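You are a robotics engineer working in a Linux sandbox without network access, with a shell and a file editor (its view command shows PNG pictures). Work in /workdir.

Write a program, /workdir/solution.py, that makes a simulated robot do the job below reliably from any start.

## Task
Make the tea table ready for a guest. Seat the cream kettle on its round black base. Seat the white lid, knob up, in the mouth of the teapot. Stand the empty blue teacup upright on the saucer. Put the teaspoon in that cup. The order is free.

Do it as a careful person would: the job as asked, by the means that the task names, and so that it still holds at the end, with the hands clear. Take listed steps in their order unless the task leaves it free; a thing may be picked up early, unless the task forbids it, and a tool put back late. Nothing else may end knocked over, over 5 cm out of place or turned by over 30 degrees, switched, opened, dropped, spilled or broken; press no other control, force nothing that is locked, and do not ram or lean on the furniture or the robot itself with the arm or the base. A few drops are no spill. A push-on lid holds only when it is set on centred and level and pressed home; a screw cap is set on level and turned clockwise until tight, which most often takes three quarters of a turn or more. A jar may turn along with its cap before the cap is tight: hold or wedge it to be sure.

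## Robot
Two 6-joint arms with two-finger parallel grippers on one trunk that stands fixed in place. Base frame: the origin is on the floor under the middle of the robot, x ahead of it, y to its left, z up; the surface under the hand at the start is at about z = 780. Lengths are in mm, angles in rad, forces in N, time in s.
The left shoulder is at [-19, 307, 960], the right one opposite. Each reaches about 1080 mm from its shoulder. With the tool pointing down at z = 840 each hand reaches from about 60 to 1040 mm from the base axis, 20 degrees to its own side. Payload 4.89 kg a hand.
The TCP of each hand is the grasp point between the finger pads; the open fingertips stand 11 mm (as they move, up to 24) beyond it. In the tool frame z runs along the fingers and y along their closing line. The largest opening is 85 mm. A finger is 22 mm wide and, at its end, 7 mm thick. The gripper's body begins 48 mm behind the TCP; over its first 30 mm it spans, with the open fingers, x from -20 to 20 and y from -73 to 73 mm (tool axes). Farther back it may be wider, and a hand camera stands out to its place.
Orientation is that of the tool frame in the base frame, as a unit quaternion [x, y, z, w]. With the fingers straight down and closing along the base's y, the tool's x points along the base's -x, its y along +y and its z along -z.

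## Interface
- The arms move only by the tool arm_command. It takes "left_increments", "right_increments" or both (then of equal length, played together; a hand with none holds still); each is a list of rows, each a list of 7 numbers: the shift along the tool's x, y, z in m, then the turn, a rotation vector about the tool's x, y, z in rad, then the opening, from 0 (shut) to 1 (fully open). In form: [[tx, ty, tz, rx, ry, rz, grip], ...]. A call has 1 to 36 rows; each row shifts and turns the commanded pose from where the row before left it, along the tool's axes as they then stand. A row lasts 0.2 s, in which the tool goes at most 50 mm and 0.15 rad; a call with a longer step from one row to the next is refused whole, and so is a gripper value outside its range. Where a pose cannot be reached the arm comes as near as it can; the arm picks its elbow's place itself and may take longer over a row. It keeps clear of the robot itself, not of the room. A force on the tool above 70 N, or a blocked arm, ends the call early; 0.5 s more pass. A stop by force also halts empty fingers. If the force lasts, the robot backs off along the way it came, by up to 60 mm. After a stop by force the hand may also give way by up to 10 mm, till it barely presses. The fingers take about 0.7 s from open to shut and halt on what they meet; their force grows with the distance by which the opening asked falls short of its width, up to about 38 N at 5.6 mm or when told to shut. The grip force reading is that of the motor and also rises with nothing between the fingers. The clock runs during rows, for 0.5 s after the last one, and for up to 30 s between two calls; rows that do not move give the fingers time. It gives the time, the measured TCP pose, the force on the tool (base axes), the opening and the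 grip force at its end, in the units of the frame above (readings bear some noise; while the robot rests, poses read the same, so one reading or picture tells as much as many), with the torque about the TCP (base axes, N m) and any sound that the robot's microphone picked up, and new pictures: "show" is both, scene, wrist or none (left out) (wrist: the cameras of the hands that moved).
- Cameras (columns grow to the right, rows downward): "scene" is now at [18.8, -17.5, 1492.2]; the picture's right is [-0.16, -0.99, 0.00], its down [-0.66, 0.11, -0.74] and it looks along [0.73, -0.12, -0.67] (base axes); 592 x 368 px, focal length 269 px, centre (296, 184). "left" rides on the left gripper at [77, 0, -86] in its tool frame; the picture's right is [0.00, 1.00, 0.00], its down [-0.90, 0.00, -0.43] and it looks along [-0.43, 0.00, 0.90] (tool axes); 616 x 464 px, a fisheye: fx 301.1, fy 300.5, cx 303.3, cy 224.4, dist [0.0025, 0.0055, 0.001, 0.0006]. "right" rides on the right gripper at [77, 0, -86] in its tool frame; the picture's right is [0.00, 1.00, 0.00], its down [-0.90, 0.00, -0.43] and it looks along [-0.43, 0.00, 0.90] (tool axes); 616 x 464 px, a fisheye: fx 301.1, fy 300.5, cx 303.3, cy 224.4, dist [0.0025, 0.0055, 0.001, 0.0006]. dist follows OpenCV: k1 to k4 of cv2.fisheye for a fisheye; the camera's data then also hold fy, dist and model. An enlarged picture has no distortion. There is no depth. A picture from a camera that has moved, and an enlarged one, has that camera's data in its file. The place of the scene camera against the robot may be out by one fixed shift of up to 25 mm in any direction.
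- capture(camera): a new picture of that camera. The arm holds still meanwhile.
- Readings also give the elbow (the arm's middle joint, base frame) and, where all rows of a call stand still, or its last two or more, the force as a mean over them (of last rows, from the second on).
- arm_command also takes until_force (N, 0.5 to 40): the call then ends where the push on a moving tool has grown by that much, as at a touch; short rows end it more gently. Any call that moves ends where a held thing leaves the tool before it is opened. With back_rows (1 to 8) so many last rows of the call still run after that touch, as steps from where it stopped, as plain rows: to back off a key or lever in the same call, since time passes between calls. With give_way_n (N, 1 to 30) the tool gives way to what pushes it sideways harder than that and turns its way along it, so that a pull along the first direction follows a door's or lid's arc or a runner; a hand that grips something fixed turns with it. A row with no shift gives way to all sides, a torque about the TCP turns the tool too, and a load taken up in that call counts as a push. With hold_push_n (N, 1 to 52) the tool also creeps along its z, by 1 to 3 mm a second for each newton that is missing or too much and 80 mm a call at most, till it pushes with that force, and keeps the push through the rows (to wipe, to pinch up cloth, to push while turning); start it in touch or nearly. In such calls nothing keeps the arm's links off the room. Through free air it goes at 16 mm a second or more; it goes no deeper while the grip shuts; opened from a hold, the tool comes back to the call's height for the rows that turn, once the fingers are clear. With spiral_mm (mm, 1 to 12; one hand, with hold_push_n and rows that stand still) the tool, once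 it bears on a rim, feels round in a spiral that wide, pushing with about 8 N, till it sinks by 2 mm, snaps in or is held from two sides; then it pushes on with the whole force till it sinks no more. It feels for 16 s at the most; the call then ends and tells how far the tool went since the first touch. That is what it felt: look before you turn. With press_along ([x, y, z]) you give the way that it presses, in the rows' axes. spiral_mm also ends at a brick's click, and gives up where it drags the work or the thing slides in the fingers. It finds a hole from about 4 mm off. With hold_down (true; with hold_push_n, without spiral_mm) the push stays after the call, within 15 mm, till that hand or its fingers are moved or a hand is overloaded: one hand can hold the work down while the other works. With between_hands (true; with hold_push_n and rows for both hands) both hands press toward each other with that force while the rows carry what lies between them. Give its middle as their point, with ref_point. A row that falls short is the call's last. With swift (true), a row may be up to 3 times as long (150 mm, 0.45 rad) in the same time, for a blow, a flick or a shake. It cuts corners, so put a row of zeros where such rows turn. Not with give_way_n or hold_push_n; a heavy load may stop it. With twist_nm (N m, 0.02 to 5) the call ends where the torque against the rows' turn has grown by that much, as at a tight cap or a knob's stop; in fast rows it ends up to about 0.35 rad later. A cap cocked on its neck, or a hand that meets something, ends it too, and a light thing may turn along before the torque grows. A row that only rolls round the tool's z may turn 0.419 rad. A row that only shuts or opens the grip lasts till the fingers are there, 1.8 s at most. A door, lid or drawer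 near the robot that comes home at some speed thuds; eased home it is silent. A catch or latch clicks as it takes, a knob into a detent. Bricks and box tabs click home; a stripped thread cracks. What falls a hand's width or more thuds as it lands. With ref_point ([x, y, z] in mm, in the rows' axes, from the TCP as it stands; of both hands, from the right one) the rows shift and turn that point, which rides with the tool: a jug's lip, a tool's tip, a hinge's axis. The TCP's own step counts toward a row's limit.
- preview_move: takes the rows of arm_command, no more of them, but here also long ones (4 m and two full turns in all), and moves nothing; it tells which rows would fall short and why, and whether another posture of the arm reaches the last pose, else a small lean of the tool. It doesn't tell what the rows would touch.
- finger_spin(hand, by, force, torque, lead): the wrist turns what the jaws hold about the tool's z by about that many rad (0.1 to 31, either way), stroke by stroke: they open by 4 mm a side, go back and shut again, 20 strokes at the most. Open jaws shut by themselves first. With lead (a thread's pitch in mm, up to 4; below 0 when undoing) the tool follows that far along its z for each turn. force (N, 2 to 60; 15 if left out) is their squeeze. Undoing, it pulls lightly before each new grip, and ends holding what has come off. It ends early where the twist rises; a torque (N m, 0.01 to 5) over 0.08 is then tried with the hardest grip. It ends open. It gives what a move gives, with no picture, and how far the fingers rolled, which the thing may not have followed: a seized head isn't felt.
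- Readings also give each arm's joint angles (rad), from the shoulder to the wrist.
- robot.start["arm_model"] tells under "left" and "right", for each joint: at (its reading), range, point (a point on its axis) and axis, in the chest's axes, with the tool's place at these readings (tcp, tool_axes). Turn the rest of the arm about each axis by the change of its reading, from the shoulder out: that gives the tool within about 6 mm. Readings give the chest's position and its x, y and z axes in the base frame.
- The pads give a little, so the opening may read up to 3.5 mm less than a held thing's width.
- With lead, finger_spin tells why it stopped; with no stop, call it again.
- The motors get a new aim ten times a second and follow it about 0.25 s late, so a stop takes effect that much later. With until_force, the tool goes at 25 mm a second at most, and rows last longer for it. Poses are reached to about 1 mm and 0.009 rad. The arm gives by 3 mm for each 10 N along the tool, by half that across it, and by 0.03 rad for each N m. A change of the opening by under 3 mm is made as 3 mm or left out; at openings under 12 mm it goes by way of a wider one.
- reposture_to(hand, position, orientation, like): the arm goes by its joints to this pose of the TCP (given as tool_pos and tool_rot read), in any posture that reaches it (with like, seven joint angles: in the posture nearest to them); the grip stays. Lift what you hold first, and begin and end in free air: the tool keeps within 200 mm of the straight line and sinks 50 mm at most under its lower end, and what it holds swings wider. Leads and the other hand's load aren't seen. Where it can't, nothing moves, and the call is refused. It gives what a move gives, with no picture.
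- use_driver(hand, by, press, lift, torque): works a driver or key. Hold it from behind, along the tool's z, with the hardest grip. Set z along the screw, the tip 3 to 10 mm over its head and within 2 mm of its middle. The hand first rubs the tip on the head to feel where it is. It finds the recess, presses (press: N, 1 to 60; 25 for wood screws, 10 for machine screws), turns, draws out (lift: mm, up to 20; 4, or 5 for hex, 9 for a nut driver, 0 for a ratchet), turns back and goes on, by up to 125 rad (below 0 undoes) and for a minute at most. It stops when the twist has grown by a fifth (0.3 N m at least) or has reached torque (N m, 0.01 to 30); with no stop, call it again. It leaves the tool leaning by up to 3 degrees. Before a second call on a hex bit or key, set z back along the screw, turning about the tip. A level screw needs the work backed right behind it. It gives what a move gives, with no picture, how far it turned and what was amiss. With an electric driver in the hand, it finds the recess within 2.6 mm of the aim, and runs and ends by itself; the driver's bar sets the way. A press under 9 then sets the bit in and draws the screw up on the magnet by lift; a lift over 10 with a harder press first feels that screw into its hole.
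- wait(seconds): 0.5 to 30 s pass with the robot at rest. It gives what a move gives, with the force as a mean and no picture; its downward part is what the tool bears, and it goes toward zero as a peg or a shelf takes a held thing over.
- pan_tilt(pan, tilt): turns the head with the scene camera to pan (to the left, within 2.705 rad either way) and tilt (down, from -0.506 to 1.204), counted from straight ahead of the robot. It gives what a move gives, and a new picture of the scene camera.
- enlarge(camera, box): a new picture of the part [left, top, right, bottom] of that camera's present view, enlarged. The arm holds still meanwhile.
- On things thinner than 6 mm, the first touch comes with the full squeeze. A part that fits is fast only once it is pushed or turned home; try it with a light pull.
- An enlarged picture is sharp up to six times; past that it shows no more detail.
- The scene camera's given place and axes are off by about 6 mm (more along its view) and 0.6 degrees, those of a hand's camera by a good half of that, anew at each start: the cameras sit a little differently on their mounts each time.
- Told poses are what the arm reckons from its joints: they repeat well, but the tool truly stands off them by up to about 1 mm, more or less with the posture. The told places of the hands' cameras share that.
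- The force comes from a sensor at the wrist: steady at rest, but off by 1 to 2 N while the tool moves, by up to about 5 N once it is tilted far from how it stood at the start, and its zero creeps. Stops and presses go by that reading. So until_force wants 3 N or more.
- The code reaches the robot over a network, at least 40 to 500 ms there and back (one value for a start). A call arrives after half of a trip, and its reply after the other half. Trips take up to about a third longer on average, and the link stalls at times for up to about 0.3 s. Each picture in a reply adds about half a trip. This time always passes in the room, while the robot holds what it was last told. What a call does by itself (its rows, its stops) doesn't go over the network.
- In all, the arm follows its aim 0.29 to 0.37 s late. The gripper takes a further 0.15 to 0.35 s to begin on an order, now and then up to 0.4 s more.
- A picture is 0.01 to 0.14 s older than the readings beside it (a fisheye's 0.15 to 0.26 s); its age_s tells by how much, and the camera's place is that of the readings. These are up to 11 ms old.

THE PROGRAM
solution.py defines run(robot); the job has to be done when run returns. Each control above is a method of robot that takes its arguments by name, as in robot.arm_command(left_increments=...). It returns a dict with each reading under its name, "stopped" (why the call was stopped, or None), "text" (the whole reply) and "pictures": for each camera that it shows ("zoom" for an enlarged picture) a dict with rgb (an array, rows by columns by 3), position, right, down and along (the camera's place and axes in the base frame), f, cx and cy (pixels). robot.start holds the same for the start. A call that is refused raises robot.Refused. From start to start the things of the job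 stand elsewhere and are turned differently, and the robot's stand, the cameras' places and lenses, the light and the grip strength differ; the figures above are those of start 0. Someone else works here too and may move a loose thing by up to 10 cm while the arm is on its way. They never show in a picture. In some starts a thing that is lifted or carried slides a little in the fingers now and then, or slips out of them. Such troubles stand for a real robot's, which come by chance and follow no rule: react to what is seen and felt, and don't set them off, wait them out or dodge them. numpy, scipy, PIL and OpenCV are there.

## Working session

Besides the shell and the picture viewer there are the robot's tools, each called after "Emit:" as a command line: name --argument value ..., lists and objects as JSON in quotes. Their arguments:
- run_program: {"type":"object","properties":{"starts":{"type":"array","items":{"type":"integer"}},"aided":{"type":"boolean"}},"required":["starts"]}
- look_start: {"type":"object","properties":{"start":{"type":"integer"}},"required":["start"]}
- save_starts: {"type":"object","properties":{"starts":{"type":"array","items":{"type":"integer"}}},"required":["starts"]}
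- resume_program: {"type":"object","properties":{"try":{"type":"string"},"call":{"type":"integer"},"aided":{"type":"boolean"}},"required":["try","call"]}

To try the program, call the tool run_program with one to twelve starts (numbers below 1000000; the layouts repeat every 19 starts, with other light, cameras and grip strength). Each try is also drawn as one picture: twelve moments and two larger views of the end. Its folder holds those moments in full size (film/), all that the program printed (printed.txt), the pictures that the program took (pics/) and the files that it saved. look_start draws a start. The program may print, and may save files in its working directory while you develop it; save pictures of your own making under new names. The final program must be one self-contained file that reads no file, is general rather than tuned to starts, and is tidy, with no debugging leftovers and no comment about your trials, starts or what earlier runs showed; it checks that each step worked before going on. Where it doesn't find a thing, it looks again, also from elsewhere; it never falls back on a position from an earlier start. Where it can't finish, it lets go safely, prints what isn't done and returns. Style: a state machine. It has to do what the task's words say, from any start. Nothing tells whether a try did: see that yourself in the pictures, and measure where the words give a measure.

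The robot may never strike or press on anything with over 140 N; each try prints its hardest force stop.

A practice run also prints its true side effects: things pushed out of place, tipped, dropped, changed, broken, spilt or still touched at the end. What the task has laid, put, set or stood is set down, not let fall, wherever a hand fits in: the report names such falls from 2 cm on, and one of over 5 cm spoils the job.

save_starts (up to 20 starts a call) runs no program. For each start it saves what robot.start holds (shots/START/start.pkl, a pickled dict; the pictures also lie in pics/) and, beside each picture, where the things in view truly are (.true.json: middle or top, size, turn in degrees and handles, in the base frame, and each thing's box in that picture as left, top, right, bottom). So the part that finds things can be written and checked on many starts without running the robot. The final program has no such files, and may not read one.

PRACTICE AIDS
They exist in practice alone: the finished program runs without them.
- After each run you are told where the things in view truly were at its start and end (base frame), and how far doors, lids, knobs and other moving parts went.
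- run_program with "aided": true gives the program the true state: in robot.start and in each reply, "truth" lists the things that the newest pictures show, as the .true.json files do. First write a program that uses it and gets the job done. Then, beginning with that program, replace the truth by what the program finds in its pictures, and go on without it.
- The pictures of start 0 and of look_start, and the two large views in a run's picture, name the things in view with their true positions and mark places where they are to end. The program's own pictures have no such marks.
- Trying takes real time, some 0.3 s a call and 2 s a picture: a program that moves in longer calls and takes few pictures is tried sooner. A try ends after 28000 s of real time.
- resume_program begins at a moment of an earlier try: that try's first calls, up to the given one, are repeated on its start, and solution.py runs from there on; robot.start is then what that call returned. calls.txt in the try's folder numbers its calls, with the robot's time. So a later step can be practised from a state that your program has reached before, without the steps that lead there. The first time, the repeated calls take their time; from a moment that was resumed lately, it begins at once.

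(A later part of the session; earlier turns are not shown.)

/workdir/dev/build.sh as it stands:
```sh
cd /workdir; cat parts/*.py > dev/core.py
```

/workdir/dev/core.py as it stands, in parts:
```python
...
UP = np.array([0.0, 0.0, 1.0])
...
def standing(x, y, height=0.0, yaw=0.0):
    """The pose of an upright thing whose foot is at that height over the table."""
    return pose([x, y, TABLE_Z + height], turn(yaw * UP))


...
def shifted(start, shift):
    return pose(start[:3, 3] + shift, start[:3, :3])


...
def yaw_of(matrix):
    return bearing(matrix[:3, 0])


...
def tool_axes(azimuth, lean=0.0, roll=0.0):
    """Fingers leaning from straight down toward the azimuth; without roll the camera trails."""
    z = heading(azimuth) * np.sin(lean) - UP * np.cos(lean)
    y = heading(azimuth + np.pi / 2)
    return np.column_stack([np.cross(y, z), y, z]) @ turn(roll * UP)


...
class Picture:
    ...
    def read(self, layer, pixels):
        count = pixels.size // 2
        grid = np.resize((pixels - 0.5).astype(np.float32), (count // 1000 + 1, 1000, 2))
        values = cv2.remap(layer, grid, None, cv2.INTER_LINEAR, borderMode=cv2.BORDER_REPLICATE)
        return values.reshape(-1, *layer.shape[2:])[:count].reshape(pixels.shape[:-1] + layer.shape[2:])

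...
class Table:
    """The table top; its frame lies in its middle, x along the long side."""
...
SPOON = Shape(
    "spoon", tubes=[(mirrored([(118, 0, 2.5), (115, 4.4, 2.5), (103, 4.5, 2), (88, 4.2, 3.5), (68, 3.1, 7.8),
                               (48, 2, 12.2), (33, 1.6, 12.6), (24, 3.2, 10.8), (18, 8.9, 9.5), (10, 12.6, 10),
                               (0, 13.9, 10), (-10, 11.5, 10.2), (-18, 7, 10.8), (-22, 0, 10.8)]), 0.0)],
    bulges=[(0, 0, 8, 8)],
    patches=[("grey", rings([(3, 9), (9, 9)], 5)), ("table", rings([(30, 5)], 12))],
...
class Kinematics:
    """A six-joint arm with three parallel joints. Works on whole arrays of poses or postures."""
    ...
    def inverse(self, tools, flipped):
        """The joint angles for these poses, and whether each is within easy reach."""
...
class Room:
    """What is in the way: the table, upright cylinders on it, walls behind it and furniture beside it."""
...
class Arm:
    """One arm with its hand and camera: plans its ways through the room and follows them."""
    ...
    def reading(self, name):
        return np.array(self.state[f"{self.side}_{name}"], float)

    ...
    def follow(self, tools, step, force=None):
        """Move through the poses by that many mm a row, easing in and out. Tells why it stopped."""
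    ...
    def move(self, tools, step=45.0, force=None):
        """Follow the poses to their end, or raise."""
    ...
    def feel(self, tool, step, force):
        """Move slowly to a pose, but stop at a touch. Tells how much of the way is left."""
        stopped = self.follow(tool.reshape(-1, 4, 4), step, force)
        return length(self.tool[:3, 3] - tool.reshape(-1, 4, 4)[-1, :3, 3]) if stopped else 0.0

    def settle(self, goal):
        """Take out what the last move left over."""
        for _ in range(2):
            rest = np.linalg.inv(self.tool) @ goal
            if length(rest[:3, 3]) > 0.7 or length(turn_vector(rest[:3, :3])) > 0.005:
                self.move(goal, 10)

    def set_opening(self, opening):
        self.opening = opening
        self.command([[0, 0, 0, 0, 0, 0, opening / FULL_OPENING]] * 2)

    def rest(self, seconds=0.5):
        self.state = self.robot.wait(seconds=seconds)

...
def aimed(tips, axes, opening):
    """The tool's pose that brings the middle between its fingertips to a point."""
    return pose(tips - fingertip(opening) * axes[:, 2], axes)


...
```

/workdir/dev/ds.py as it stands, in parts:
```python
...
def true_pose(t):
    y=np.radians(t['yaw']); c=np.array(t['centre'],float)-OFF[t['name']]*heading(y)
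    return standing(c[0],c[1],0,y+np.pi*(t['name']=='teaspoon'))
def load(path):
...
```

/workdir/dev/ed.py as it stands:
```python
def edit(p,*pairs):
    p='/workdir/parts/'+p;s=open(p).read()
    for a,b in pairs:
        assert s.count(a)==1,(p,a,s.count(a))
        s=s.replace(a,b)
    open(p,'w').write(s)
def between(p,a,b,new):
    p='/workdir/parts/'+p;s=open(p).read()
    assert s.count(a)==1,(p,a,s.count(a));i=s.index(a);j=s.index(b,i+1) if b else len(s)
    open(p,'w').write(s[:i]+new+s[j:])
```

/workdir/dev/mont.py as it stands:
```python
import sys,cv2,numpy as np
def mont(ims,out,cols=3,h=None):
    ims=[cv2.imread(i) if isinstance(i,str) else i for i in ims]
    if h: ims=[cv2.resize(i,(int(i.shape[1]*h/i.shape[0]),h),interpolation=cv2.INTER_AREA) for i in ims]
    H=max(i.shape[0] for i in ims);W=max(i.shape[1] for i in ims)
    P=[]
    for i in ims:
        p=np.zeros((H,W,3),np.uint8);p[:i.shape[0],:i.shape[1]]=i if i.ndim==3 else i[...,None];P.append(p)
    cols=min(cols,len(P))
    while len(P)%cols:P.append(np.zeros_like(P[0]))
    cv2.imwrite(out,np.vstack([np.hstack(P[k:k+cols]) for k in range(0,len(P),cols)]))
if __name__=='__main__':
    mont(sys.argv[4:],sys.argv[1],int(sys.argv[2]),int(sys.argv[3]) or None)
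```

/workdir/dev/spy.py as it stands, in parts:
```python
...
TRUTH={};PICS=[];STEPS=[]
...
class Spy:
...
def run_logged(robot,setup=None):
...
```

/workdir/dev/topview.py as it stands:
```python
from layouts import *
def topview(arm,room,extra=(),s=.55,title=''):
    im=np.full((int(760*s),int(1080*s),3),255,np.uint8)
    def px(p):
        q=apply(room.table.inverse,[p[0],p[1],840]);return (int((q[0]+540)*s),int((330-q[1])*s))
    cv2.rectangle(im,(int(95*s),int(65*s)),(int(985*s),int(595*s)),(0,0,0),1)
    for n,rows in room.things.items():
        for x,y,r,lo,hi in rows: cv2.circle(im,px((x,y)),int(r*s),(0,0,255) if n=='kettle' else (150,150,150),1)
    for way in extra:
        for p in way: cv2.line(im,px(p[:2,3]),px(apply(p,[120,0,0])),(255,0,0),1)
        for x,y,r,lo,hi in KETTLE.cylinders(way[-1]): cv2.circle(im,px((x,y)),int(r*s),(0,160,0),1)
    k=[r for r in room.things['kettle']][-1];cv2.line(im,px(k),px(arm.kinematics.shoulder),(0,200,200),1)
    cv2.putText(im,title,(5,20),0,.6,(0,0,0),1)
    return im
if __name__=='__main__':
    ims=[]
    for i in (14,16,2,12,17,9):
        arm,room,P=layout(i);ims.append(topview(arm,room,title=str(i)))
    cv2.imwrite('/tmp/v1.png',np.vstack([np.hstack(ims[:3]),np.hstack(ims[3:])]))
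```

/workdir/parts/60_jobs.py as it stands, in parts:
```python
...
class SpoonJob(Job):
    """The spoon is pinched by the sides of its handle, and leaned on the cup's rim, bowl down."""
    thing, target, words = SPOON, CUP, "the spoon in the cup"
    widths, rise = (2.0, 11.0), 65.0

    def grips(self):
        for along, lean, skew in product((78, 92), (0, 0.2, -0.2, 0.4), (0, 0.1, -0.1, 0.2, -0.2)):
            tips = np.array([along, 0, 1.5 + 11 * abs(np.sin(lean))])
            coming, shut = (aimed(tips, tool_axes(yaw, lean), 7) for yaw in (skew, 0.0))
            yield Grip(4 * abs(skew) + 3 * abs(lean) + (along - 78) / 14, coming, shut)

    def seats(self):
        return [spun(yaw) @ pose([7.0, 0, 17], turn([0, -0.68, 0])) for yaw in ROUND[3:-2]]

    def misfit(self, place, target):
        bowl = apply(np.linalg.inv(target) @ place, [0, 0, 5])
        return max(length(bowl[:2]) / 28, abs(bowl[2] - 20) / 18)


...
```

```bash
cd /workdir && sed -n 180,197p runs/017_start14/log.txt | cut -c1-170; sed -n 186,200p runs/017_start14/calls.txt | cut -c1-200; ls runs/017_start14/pics | tail -22; grep -n "OFF\b" dev/ds.py | head
```

```text
     #184 opening 51: w 51.6 ff 0 F [ 1.   0.5 -1.3]->[ 0.9  0.6 -1.1] tool [ 781.4 -535.2 1284.9]
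turn: no clear way for the arm
RECOVER kettle #184 t=345
CHOOSE kettle #184 t=345
LOOK spoon #184 t=345
     find cup 0.66 [511.5 -66.1] z0.0 yaw-47 tilt0.0  TRUE [512.7 -65.8] z5 yaw-48 tilt0
     loose cup 0.88 [513.  -64.8] z5.9 yaw-47 tilt2.9 d[1.5 1.3 5.9]  TRUE [512.7 -65.8] z5 yaw-48 tilt0
     loose cup 0.88 [514.1 -64.2] z6.1 yaw-48 tilt4.1 d[ 0.5  1.7 -0.3]  TRUE [512.7 -65.8] z5 yaw-48 tilt0
     fit saucer 0.69 [512.5 -67.9] z0.0 yaw0 tilt0.0 d[-0.   0.4  0. ]  TRUE [513. -66.] z0 yaw-110 tilt0
     find spoon 0.91 [766.3  36.7] z0.0 yaw-159 tilt0.0  TRUE [766.8  37.2] z0 yaw-159 tilt0
     fit spoon 0.92 [766.3  36.7] z0.0 yaw-159 tilt0.0 d[0. 0. 0.]  TRUE [766.8  37.2] z0 yaw-159 tilt0
     fit spoon 0.94 [766.2  36.8] z0.0 yaw-159 tilt0.0 d[-0.6 -0.1  0. ]  TRUE [766.8  37.2] z0 yaw-159 tilt0
     fit full cup 0.93 [595.3  70.9] z0.0 yaw0 tilt0.0 d[ 0.2 -0.2  0. ]  
APPROACH spoon #190 t=356
     #191 opening 30: w 30.4 ff 0 F [ 0.1  1.  -0.4]->[ 0.5  0.6 -0.3] tool [ 741.8   32.3 1083.1]
     fit spoon 0.88 [766.3  37. ] z0.0 yaw-158 tilt0.0 d[0.1 0.3 0. ]  TRUE [766.8  37.2] z0 yaw-159 tilt0
GRASP spoon #194 t=366
     #198 opening 0: w 2.9 ff 24 F [ 0.1  0.9 -0.7]->[ 0.1  1.1 -0.6] tool [694.6   8.6 865.9]
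186 350.8 s wait
187 351.3 s enlarge
188 354.2 s arm_command
189 355.7 s wait
190 356.2 s enlarge
191 358.7 s arm_command
192 364.3 s arm_command
193 365.8 s wait
194 366.2 s enlarge
195 370.7 s arm_command
196 371.9 s arm_command
197 373.2 s arm_command
198 375.2 s arm_command
199 377.7 s arm_command
200 379.2 s wait
460_zoom.json
460_zoom.png
463_zoom.json
463_zoom.png
466_zoom.json
466_zoom.png
469_zoom.json
469_zoom.png
473_zoom.json
473_zoom.png
476_zoom.json
476_zoom.png
479_zoom.json
479_zoom.png
482_zoom.json
482_zoom.png
485_zoom.json
485_zoom.png
488_zoom.json
488_zoom.png
491_zoom.json
491_zoom.png
5:OFF={'floral saucer':0,'floral teacup':12.4,'teaspoon':-48,'teapot lid':0,'teapot':-3,'kettle base':0,'kettle':31.5}
8:    y=np.radians(t['yaw']); c=np.array(t['centre'],float)-OFF[t['name']]*heading(y)
17:    d['P']={n:true_pose(t) for n,t in d['truth'].items() if n in OFF}
```

```bash
cd /workdir && cat > dev/spoontest.py <<'EOF'
import sys,pickle,types; sys.path.insert(0,'/workdir/dev')
from spy import *
from ds import true_pose
def spoontests(robot,tests,shot=14):
    out=sys.stdout;sys.stdout=open('log.txt','w',buffering=1)
    spy=Spy(robot);spy.start=pickle.load(open(f'/workdir/shots/{shot}/start.pkl','rb'))
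    arm=Arm(spy,'right',Room(Table(798,-220,-np.pi/4)));arm.rest();arm.opening=30
    def S():
        spy.enlarge(camera='right',box=[180,40,430,290]);return TRUTH[SPOON][1]
    t=S();home=true_pose(t);P=home
    try:
      for along,tipz,side,lean,pre in tests:
        P=true_pose(t);P[2,3]=840
        tool=P@aimed(np.array([along,side,tipz]),tool_axes(0,lean),7)
        arm.move(shifted(tool,20*UP),20);left=arm.feel(tool,4,6)
        if not left: arm.settle(tool)
        if pre: arm.set_opening(pre)
        arm.set_opening(0);w=arm.width;F=arm.reading('contact_force')
        st=arm.follow(shifted(arm.tool,25*UP)[None],6);arm.rest();t1=S();w1=arm.width
        Q=np.linalg.inv(P)@true_pose(t1)
        arm.feel(home@np.linalg.inv(P)@shifted(tool,0.5*UP),5,5) if w1>1.5 else None
        arm.set_opening(30);arm.move(shifted(arm.tool,25*UP),20);arm.rest();t0=t;t=S()
        print(f'== along {along} tipz {tipz} side {side} lean {lean} pre {pre}: left {left:.0f} tilt0 {t0["tilt"]} w {w:.1f}->{w1:.1f} F {F} {"LEFT" if st else ""} held tilt {t1["tilt"]} z {np.array(t1["foot_top_z"])-840} yaw {np.degrees(yaw_of(Q)):.0f} after tilt {t["tilt"]}')
    except Exception:
        import traceback;traceback.print_exc(file=sys.stdout)
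    sys.stdout.close();sys.stdout=out
EOF
cat > solution.py <<'EOF'
import sys; sys.path.insert(0,'/workdir/dev')
from spoontest import *
def run(robot):
    T=[]
    for along,tipz,lean in ((78,1.5,0),(62,2,0),(48,3,0),(92,1,0)):
        for side in (0,2.5,-2.5,5):
            T.append((along,tipz,side,lean,0))
    spoontests(robot,T)
EOF
sed -n 5,12p dev/ds.py
```

```text
OFF={'floral saucer':0,'floral teacup':12.4,'teaspoon':-48,'teapot lid':0,'teapot':-3,'kettle base':0,'kettle':31.5}
SH={'kettle':KETTLE,'kettle base':BASE,'teapot':TEAPOT,'floral teacup':CUP,'teapot lid':LID,'floral saucer':SAUCER,'teaspoon':SPOON}
def true_pose(t):
    y=np.radians(t['yaw']); c=np.array(t['centre'],float)-OFF[t['name']]*heading(y)
    return standing(c[0],c[1],0,y+np.pi*(t['name']=='teaspoon'))
def load(path):
    d=pickle.load(open(path,'rb'))
    table=Table(*d['table'][:2,3],yaw_of(d['table']))
```

Emit:
resume_program --try "017_start14" --call 193 --aided true

```text
start 14: the program ran to its end; ended at 452 s after 52 calls; force stops 0; side effects: none; picture: runs/018_start14/film.png
truly, at the start (base frame, mm): kettle middle [908.0, -547.0, 938.0], turned -37.0 degrees; kettle base middle [1123.0, -328.0, 851.0], turned -27.0 degrees; teapot lid middle [846.0, -312.0, 860.0], turned 99.0 degrees; teapot middle [907.0, -84.0, 899.0], turned -45.0 degrees; floral teacup middle [652.0, -262.0, 868.0], turned -46.0 degrees; floral saucer middle [513.0, -66.0, 849.0], turned -110.0 degrees; teaspoon middle [722.0, 20.0, 847.0], turned 21.0 degrees; floral teacup middle [604.0, 80.0, 868.0], turned 45.0 degrees; milk jug middle [710.0, 158.0, 890.0], turned 45.0 degrees; Q key middle [419.0, -654.0, 841.0], slid to -0.0 (shut 0.0, open 6.0); A key middle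 [397.0, -644.0, 833.0], slid to -0.0 (shut 0.0, open 6.0); Z key middle [375.0, -633.0, 825.0], slid to -0.0 (shut 0.0, open 6.0); W key middle [404.0, -669.0, 841.0], slid to -0.0 (shut 0.0, open 6.0); S key middle [382.0, -658.0, 833.0], slid to -0.0 (shut 0.0, open 6.0); X key middle [360.0, -648.0, 825.0], slid to -0.0 (shut 0.0, open 6.0); E key middle [389.0, -684.0, 841.0], slid to -0.0 (shut 0.0, open 6.0)
truly, at the end (base frame, mm): kettle middle [908.0, -547.0, 938.0], turned -37.0 degrees; kettle base middle [1123.0, -328.0, 851.0], turned -27.0 degrees; teapot lid middle [910.0, -87.0, 969.0], turned 99.0 degrees; teapot middle [907.0, -84.0, 899.0], turned -45.0 degrees; floral teacup middle [521.0, -75.0, 873.0], turned -48.0 degrees; floral saucer middle [513.0, -66.0, 849.0], turned -110.0 degrees; teaspoon middle [703.0, 35.0, 847.0], turned 42.0 degrees; floral teacup middle [604.0, 80.0, 868.0], turned 45.0 degrees; milk jug middle [710.0, 158.0, 890.0], turned 45.0 degrees
truly, parts that move: Q key slides from 0 (shut) to 6 (open) mm: -0 at the start, -0 to -0 on the way, -0 at the end; A key slides from 0 (shut) to 6 (open) mm: -0 at the start, -0 to -0 on the way, -0 at the end; Z key slides from 0 (shut) to 6 (open) mm: -0 at the start, -0 to -0 on the way, -0 at the end; W key slides from 0 (shut) to 6 (open) mm: -0 at the start, -0 to -0 on the way, -0 at the end; S key slides from 0 (shut) to 6 (open) mm: -0 at the start, -0 to -0 on the way, -0 at the end; X key slides from 0 (shut) to 6 (open) mm: -0 at the start, -0 to -0 on the way, -0 at the end; E key slides from 0 (shut) to 6 (open) mm: -0 at the start, -0 to -0 on the way, -0 at the end; D key slides from 0 (shut) to 6 (open) mm: -0 at the start, -0 to -0 on the way, -0 at the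 end
```

```bash
cd /workdir && cat runs/018_start14/log.txt | cut -c1-220
```

```text
== along 78 tipz 1.5 side 0 lean 0 pre 0: left 0 tilt0 0 w 8.5->8.5 F [ 0.3  1.  -0.6]  held tilt 0 z [25. 40.] yaw -2 after tilt 0
== along 78 tipz 1.5 side 2.5 lean 0 pre 0: left 0 tilt0 0 w 8.5->8.5 F [-0.2  0.9 -1.1]  held tilt 0 z [26. 40.] yaw -0 after tilt 0
== along 78 tipz 1.5 side -2.5 lean 0 pre 0: left 0 tilt0 0 w 8.5->8.5 F [-0.2  1.  -0.7]  held tilt 0 z [25. 39.] yaw -1 after tilt 18
== along 78 tipz 1.5 side 5 lean 0 pre 0: left 0 tilt0 18 w 2.9->2.9 F [ 0.1  1.  -0.9]  held tilt 91 z [15. 57.] yaw 10 after tilt 18
Traceback (most recent call last):
  File "/workdir/dev/spoontest.py", line 15, in spoontests
    arm.move(shifted(tool,20*UP),20);left=arm.feel(tool,4,6)
    ~~~~~~~~^^^^^^^^^^^^^^^^^^^^^^^^
  File "/workdir/dev/core.py", line 873, in move
    raise Trouble("a move fell short of its goal")
core.Trouble: a move fell short of its goal
```

```bash
cd /workdir && sed -i 's/t=S();home=true_pose(t);P=home/t=S();home=standing(660,-330,0,np.radians(-200));home=standing(690,-300,0,np.radians(170))/' dev/spoontest.py && python - <<'EOF'
import re
s=open('/workdir/dev/spoontest.py').read()
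s=s.replace("home=standing(660,-330,0,np.radians(-200));home=standing(690,-300,0,np.radians(170))","home=standing(700,-260,0,np.radians(-70))")
s=s.replace("        arm.feel(home@np.linalg.inv(P)@shifted(tool,0.5*UP),5,5) if w1>1.5 else None\n","        if w1>1.5:\n            goal=home@np.linalg.inv(P)@shifted(tool,0.5*UP)\n            if gap(goal,arm.tool)>50: arm.move(shifted(arm.tool,80*UP));arm.move(shifted(goal,100*UP))\n            arm.move(shifted(goal,20*UP),20);arm.feel(goal,5,5)\n")
open('/workdir/dev/spoontest.py','w').write(s)
EOF
cat > solution.py <<'EOF'
import sys; sys.path.insert(0,'/workdir/dev')
from spoontest import *
def run(robot):
    T=[(78,1.5,0,0,0)]
    for side in (0,5,-3,3,-5,0):
        for along,tipz,lean in ((78,1.5,0),(62,2,0),(48,3,0),(92,1,0)):
            T.append((along,tipz,side,lean,0))
    spoontests(robot,T)
EOF
```

```text
(no output)
```

Emit:
resume_program --try "017_start14" --call 193 --aided true

```text
start 14: the program ran to its end; ended at 385 s after 12 calls; force stops 0; side effects: tea spoon is still touched; picture: runs/019_start14/film.png
truly, at the start (base frame, mm): kettle middle [908.0, -547.0, 938.0], turned -37.0 degrees; kettle base middle [1123.0, -328.0, 851.0], turned -27.0 degrees; teapot lid middle [846.0, -312.0, 860.0], turned 99.0 degrees; teapot middle [907.0, -84.0, 899.0], turned -45.0 degrees; floral teacup middle [652.0, -262.0, 868.0], turned -46.0 degrees; floral saucer middle [513.0, -66.0, 849.0], turned -110.0 degrees; teaspoon middle [722.0, 20.0, 847.0], turned 21.0 degrees; floral teacup middle [604.0, 80.0, 868.0], turned 45.0 degrees; milk jug middle [710.0, 158.0, 890.0], turned 45.0 degrees; Q key middle [419.0, -654.0, 841.0], slid to -0.0 (shut 0.0, open 6.0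); A key middle [397.0, -644.0, 833.0], slid to -0.0 (shut 0.0, open 6.0); Z key middle [375.0, -633.0, 825.0], slid to -0.0 (shut 0.0, open 6.0); W key middle [404.0, -669.0, 841.0], slid to -0.0 (shut 0.0, open 6.0); S key middle [382.0, -658.0, 833.0], slid to -0.0 (shut 0.0, open 6.0); X key middle [360.0, -648.0, 825.0], slid to -0.0 (shut 0.0, open 6.0); E key middle [389.0, -684.0, 841.0], slid to -0.0 (shut 0.0, open 6.0)
truly, at the end (base frame, mm): kettle middle [908.0, -547.0, 938.0], turned -37.0 degrees; kettle base middle [1123.0, -328.0, 851.0], turned -27.0 degrees; teapot lid middle [910.0, -87.0, 969.0], turned 99.0 degrees; teapot middle [907.0, -84.0, 899.0], turned -45.0 degrees; floral teacup middle [521.0, -75.0, 873.0], turned -48.0 degrees; floral saucer middle [513.0, -66.0, 849.0], turned -110.0 degrees; teaspoon middle [720.0, 22.0, 952.0], turned 21.0 degrees; floral teacup middle [604.0, 80.0, 868.0], turned 45.0 degrees; milk jug middle [710.0, 158.0, 890.0], turned 45.0 degrees
truly, parts that move: Q key slides from 0 (shut) to 6 (open) mm: -0 at the start, -0 to -0 on the way, -0 at the end; A key slides from 0 (shut) to 6 (open) mm: -0 at the start, -0 to -0 on the way, -0 at the end; Z key slides from 0 (shut) to 6 (open) mm: -0 at the start, -0 to -0 on the way, -0 at the end; W key slides from 0 (shut) to 6 (open) mm: -0 at the start, -0 to -0 on the way, -0 at the end; S key slides from 0 (shut) to 6 (open) mm: -0 at the start, -0 to -0 on the way, -0 at the end; X key slides from 0 (shut) to 6 (open) mm: -0 at the start, -0 to -0 on the way, -0 at the end; E key slides from 0 (shut) to 6 (open) mm: -0 at the start, -0 to -0 on the way, -0 at the end
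```

```bash
cd /workdir && cat runs/019_start14/log.txt | cut -c1-220
```

```text
Traceback (most recent call last):
  File "/workdir/dev/spoontest.py", line 23, in spoontests
    if gap(goal,arm.tool)>50: arm.move(shifted(arm.tool,80*UP));arm.move(shifted(goal,100*UP))
                                                                ~~~~~~~~^^^^^^^^^^^^^^^^^^^^^^
  File "/workdir/dev/core.py", line 873, in move
    raise Trouble("a move fell short of its goal")
core.Trouble: a move fell short of its goal
```

```bash
cd /workdir && sed -i 's/arm.move(shifted(arm.tool,80\*UP));arm.move(shifted(goal,100\*UP))/arm.move(shifted(arm.tool,170*UP));arm.go(shifted(goal,190*UP))/' dev/spoontest.py && python - <<'EOF'
import sys;sys.path.insert(0,'dev')
from core import *
import pickle
st=pickle.load(open('shots/14/start.pkl','rb'))
k=Kinematics(st,'right')
for yaw in range(-180,180,30):
    t=standing(700,-260,0,np.radians(yaw))@aimed(np.array([78,0,1.5]),tool_axes(0,0),7)
    q,e=k.inverse(t[None],False);print(yaw,np.round(q[0],2),e)
EOF
```

```text
-180 [ 0.05  0.39  1.85  2.25  1.57 -3.1 ] [False]
-150 [-0.02  0.39  1.85  2.25  1.57  2.6 ] [ True]
-120 [-0.07  0.44  1.78  2.22  1.57  2.02] [ True]
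-90 [-0.08  0.51  1.66  2.18  1.57  1.49] [ True]
-60 [-0.06  0.59  1.53  2.12  1.57  0.99] [ True]
-30 [-0.02  0.66  1.41  2.07  1.57  0.51] [ True]
0 [0.04 0.7  1.34 2.04 1.57 0.04] [ True]
30 [ 0.09  0.7   1.34  2.04  1.57 -0.43] [ True]
60 [ 0.14  0.66  1.42  2.07  1.57 -0.91] [ True]
90 [ 0.16  0.59  1.54  2.12  1.57 -1.41] [ True]
120 [ 0.15  0.51  1.67  2.18  1.57 -1.94] [ True]
150 [ 0.11  0.44  1.79  2.22  1.57 -2.51] [ True]
```

Emit:
resume_program --try "017_start14" --call 193 --aided true

```text
start 14: the program ran to its end; ended at 924 s after 341 calls; force stops 0; side effects: none; picture: runs/020_start14/film.png
truly, at the start (base frame, mm): kettle middle [908.0, -547.0, 938.0], turned -37.0 degrees; kettle base middle [1123.0, -328.0, 851.0], turned -27.0 degrees; teapot lid middle [846.0, -312.0, 860.0], turned 99.0 degrees; teapot middle [907.0, -84.0, 899.0], turned -45.0 degrees; floral teacup middle [652.0, -262.0, 868.0], turned -46.0 degrees; floral saucer middle [513.0, -66.0, 849.0], turned -110.0 degrees; teaspoon middle [722.0, 20.0, 847.0], turned 21.0 degrees; floral teacup middle [604.0, 80.0, 868.0], turned 45.0 degrees; milk jug middle [710.0, 158.0, 890.0], turned 45.0 degrees; Q key middle [419.0, -654.0, 841.0], slid to -0.0 (shut 0.0, open 6.0); A key middle [397.0, -644.0, 833.0], slid to -0.0 (shut 0.0, open 6.0); Z key middle [375.0, -633.0, 825.0], slid to -0.0 (shut 0.0, open 6.0); W key middle [404.0, -669.0, 841.0], slid to -0.0 (shut 0.0, open 6.0); S key middle [382.0, -658.0, 833.0], slid to -0.0 (shut 0.0, open 6.0); X key middle [360.0, -648.0, 825.0], slid to -0.0 (shut 0.0, open 6.0); E key middle [389.0, -684.0, 841.0], slid to -0.0 (shut 0.0, open 6.0)
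truly, at the end (base frame, mm): kettle middle [908.0, -547.0, 938.0], turned -37.0 degrees; kettle base middle [1123.0, -328.0, 851.0], turned -27.0 degrees; teapot lid middle [910.0, -87.0, 969.0], turned 99.0 degrees; teapot middle [907.0, -84.0, 899.0], turned -45.0 degrees; floral teacup middle [521.0, -75.0, 873.0], turned -48.0 degrees; floral saucer middle [513.0, -66.0, 849.0], turned -110.0 degrees; teaspoon middle [716.0, -305.0, 848.0], turned 110.0 degrees; kettle lid middle [886.0, -530.0, 1039.0], turned to -0.0 degrees (shut 0.0, open 82.0); kettle switch middle [870.0, -639.0, 862.0], turned to -0.0 degrees (shut 0.0, open 14.0); floral teacup middle [604.0, 80.0, 868.0], turned 45.0 degrees; Q key middle [419.0, -654.0, 841.0], slid to -0.0 (shut 0.0, open 6.0)
truly, parts that move: Q key slides from 0 (shut) to 6 (open) mm: -0 at the start, -0 to -0 on the way, -0 at the end; A key slides from 0 (shut) to 6 (open) mm: -0 at the start, -0 to -0 on the way, -0 at the end; Z key slides from 0 (shut) to 6 (open) mm: -0 at the start, -0 to -0 on the way, -0 at the end; W key slides from 0 (shut) to 6 (open) mm: -0 at the start, -0 to -0 on the way, -0 at the end; S key slides from 0 (shut) to 6 (open) mm: -0 at the start, -0 to -0 on the way, -0 at the end; X key slides from 0 (shut) to 6 (open) mm: -0 at the start, -0 to -0 on the way, -0 at the end; E key slides from 0 (shut) to 6 (open) mm: -0 at the start, -0 to -0 on the way, -0 at the end; kettle lid turns from 0 (shut) to 82 (open) degrees: -0 at the start, -0 to -0 on the way, -0 at the end
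```

```bash
cd /workdir && cat runs/020_start14/log.txt | cut -c1-220
```

```text
== along 78 tipz 1.5 side 0 lean 0 pre 0: left 0 tilt0 0 w 8.1->8.1 F [ 0.2  0.7 -0.7]  held tilt 6 z [24. 41.] yaw -0 after tilt 0
== along 78 tipz 1.5 side 0 lean 0 pre 0: left 0 tilt0 0 w 8.5->8.5 F [ 0.1  0.9 -0.5]  held tilt 0 z [25. 39.] yaw 0 after tilt 0
== along 62 tipz 2 side 0 lean 0 pre 0: left 0 tilt0 0 w 7.2->7.2 F [-0.1  1.2 -0.3]  held tilt 2 z [25. 40.] yaw 0 after tilt 3
== along 48 tipz 3 side 0 lean 0 pre 0: left 0 tilt0 3 w 6.4->6.4 F [-0.3  1.  -0.6]  held tilt 2 z [24. 40.] yaw 0 after tilt 3
== along 92 tipz 1 side 0 lean 0 pre 0: left 0 tilt0 3 w 8.8->8.8 F [-0.3  1.2 -0.9]  held tilt 4 z [24. 40.] yaw 0 after tilt 5
== along 78 tipz 1.5 side 5 lean 0 pre 0: left 0 tilt0 5 w 8.5->8.5 F [ 0.3  0.8 -1. ]  held tilt 9 z [23. 41.] yaw 2 after tilt 18
== along 62 tipz 2 side 5 lean 0 pre 0: left 0 tilt0 18 w 7.2->7.2 F [ 0.1  1.1 -0.8]  held tilt 19 z [20. 43.] yaw 3 after tilt 18
== along 48 tipz 3 side 5 lean 0 pre 0: left 0 tilt0 18 w 6.4->6.4 F [ 0.1  1.5 -1. ]  held tilt 19 z [20. 44.] yaw 3 after tilt 18
     #124 stopped: stopped in row 5 (right hand):  [[-0.1, 0.9, -0.8]]
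== along 92 tipz 1 side 5 lean 0 pre 0: left 0 tilt0 18 w 3.2->3.2 F [-1.5  0.9  3.9]  held tilt 91 z [12. 54.] yaw 9 after tilt 5
== along 78 tipz 1.5 side -3 lean 0 pre 0: left 0 tilt0 5 w 8.5->8.5 F [ 0.4  1.4 -1.2]  held tilt 2 z [25. 40.] yaw -2 after tilt 0
     #150 stopped: stopped in row 5 (right hand):  [[0.3, 1.4, -0.8]]
== along 62 tipz 2 side -3 lean 0 pre 0: left 0 tilt0 0 w 7.2->7.2 F [-0.2  1.2 -1.2]  held tilt 4 z [23. 40.] yaw -1 after tilt 0
== along 48 tipz 3 side -3 lean 0 pre 0: left 0 tilt0 0 w 6.4->6.4 F [ 0.1  1.1 -1.3]  held tilt 13 z [21. 42.] yaw -2 after tilt 13
== along 92 tipz 1 side -3 lean 0 pre 0: left 0 tilt0 13 w 8.8->8.8 F [-0.2  0.6 -1.2]  held tilt 13 z [22. 44.] yaw -3 after tilt 176
== along 78 tipz 1.5 side 3 lean 0 pre 0: left 0 tilt0 176 w 8.1->8.1 F [ 0.4  0.3 -1.2]  held tilt 177 z [23. 43.] yaw 0 after tilt 176
== along 62 tipz 2 side 3 lean 0 pre 0: left 0 tilt0 176 w 7.2->7.2 F [ 0.2  0.5 -1.4]  held tilt 176 z [23. 44.] yaw 1 after tilt 176
== along 48 tipz 3 side 3 lean 0 pre 0: left 0 tilt0 176 w 6.4->6.4 F [ 0.3  0.3 -1.1]  held tilt 177 z [24. 42.] yaw 1 after tilt 176
== along 92 tipz 1 side 3 lean 0 pre 0: left 0 tilt0 176 w 8.8->8.8 F [ 0.4  0.4 -1.3]  held tilt 177 z [22. 43.] yaw 0 after tilt 176
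== along 78 tipz 1.5 side -5 lean 0 pre 0: left 0 tilt0 176 w 8.1->8.1 F [ 0.   0.4 -1.4]  held tilt 173 z [21. 44.] yaw -1 after tilt 176
== along 62 tipz 2 side -5 lean 0 pre 0: left 0 tilt0 176 w 7.2->7.2 F [ 0.1  0.4 -1.4]  held tilt 164 z [20. 46.] yaw -2 after tilt 176
== along 48 tipz 3 side -5 lean 0 pre 0: left 0 tilt0 176 w 6.4->6.4 F [ 0.3  0.7 -1.5]  held tilt 169 z [21. 44.] yaw -1 after tilt 176
== along 92 tipz 1 side -5 lean 0 pre 0: left 0 tilt0 176 w 8.8->8.8 F [ 0.3  0.6 -1.5]  held tilt 176 z [22. 44.] yaw 1 after tilt 176
== along 78 tipz 1.5 side 0 lean 0 pre 0: left 0 tilt0 176 w 8.1->8.1 F [ 0.2  0.4 -1.4]  held tilt 176 z [21. 44.] yaw 0 after tilt 176
== along 62 tipz 2 side 0 lean 0 pre 0: left 0 tilt0 176 w 7.2->7.2 F [ 0.2  0.1 -1.4]  held tilt 176 z [22. 44.] yaw 0 after tilt 176
== along 48 tipz 3 side 0 lean 0 pre 0: left 0 tilt0 176 w 6.4->6.4 F [ 0.7  0.3 -2.2]  held tilt 176 z [21. 44.] yaw 1 after tilt 176
== along 92 tipz 1 side 0 lean 0 pre 0: left 0 tilt0 176 w 8.8->8.8 F [ 0.8  0.4 -1.3]  held tilt 176 z [21. 44.] yaw 1 after tilt 176
```

```bash
cd /workdir && PYTHONPATH=dev python - <<'EOF'
from ed import *
edit('parts/60_jobs.py',
("    widths, rise = (2.0, 11.0), 65.0","    widths, rise = (5.0, 11.0), 65.0"),
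("product((78, 92), (0, 0.2, -0.2, 0.4), (0, 0.1, -0.1, 0.2, -0.2))","product((68, 80, 92), (-0.2, 0, 0.2, 0.4), (0, 0.1, -0.1, 0.2, -0.2))"),
("4 * abs(skew) + 3 * abs(lean) + (along - 78) / 14","4 * abs(skew) + 3 * abs(lean + 0.1) + (along - 68) / 12"))
EOF
sh dev/build.sh; cat > solution.py <<'EOF'
import sys; sys.path.insert(0,'/workdir/dev')
from spy import *
def run(robot):
    run_logged(robot)
EOF
timeout 550 python /tmp/k3.py 2>&1 | tail -25 | cut -c1-200
```

```text
 0 cup 0.00 | lid 0.20 | [n 11 turn 80 d 68 lean 0.65 0.7s] kettle 0.00 | spoon 0.00 |
 1 cup 0.00 | lid 0.00 | [n 8 turn -80 d 52 lean 0.65 0.5s] kettle 0.00 | spoon 0.00 |
 2 cup 0.00 | lid 0.35 | [n 14 turn 103 d 64 lean 0.65 1.1s] kettle 0.00 | spoon 0.00 |
 3 cup 0.00 | lid 0.35 | [n 4 turn -34 d 24 lean 0.20 0.4s] kettle 0.00 | spoon 0.00 |
 4 cup 0.00 | lid 0.20 | [n 15 turn -46 d 56 lean 0.65 0.7s] kettle 0.00 | spoon 0.00 |
 5 cup 0.00 | lid 0.20 | [n 9 turn -92 d 57 lean 0.50 0.6s] kettle 0.00 | spoon 0.00 |
 6 cup 0.00 | lid 0.20 | [n 6 turn -57 d 38 lean 0.20 0.5s] kettle 0.00 | spoon 0.00 |
 7 cup 0.00 | lid 0.35 | kettle 0.00 | spoon 0.00 |
 8 cup 0.00 | lid 0.35 | [n 13 turn 80 d 103 lean 0.35 1.0s] kettle 0.00 | spoon 0.60 |
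 9 cup 0.00 | lid 0.35 | [n 13 turn 115 d 47 lean 0.20 1.2s] kettle 0.00 | spoon 0.00 |
10 cup 0.00 | lid 0.20 | kettle 0.00 | spoon 0.00 |
11 cup 0.00 | lid 0.35 | kettle 0.00 | spoon 0.60 |
12 cup 0.00 | lid 0.35 | [n 24 turn 115 d 65 lean 0.65 1.9s] kettle 0.00 | spoon 0.00 |
13 cup 0.00 | lid 0.35 | kettle 2.00 | spoon 0.00 |
14 cup 0.00 | lid 0.35 | [n 4 turn 34 d 24 lean 0.65 1.5s] [n 15 turn 149 d 79 lean 0.50 1.2s] kettle 0.00 | spoon 0.80 |
15 cup 0.00 | lid 0.35 | [n 12 turn -126 d 71 lean 0.65 0.8s] kettle 0.00 | spoon 0.00 |
16 cup 0.00 | lid 0.20 | [n 6 turn 34 d 49 lean 0.65 2.3s] [n 13 turn 138 d 75 lean 0.50 1.1s] kettle 0.00 | spoon 0.00 |
17 cup 0.00 | lid 0.50 | [n 13 turn 115 d 57 lean 0.65 1.0s] kettle 0.00 | spoon 0.00 |
18 cup 0.00 | lid 0.35 | kettle 0.00 | spoon 0.00 |Traceback (most recent call last):
  File "<stdin>", line 2, in <module>
  File "/workdir/dev/ed.py", line 2, in edit
    p='/workdir/parts/'+p;s=open(p).read()
                            ~~~~^^^
FileNotFoundError: [Errno 2] No such file or directory: '/workdir/parts/parts/60_jobs.py'
```

```bash
cd /workdir && PYTHONPATH=dev python - <<'EOF'
from ed import *
edit('60_jobs.py',
("    widths, rise = (2.0, 11.0), 65.0","    widths, rise = (5.0, 11.0), 65.0"),
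("product((78, 92), (0, 0.2, -0.2, 0.4), (0, 0.1, -0.1, 0.2, -0.2))","product((68, 80, 92), (-0.2, 0, 0.2, 0.4), (0, 0.1, -0.1, 0.2, -0.2))"),
("4 * abs(skew) + 3 * abs(lean) + (along - 78) / 14","4 * abs(skew) + 3 * abs(lean + 0.1) + (along - 68) / 12"))
EOF
sh dev/build.sh; timeout 550 python /tmp/k3.py 2>&1 | grep -o "spoon.*" | tr '\n' ' '
```

```text
spoon 0.30 | spoon 0.30 | spoon 0.30 | spoon 0.30 | spoon 0.30 | spoon 0.30 | spoon 0.30 | spoon 0.30 | spoon 0.30 | spoon 0.30 | spoon 0.30 | spoon 0.90 | spoon 0.30 | spoon 0.30 | spoon 1.10 | spoon 0.30 | spoon 0.30 | spoon 0.30 | spoon 0.30 | 
```

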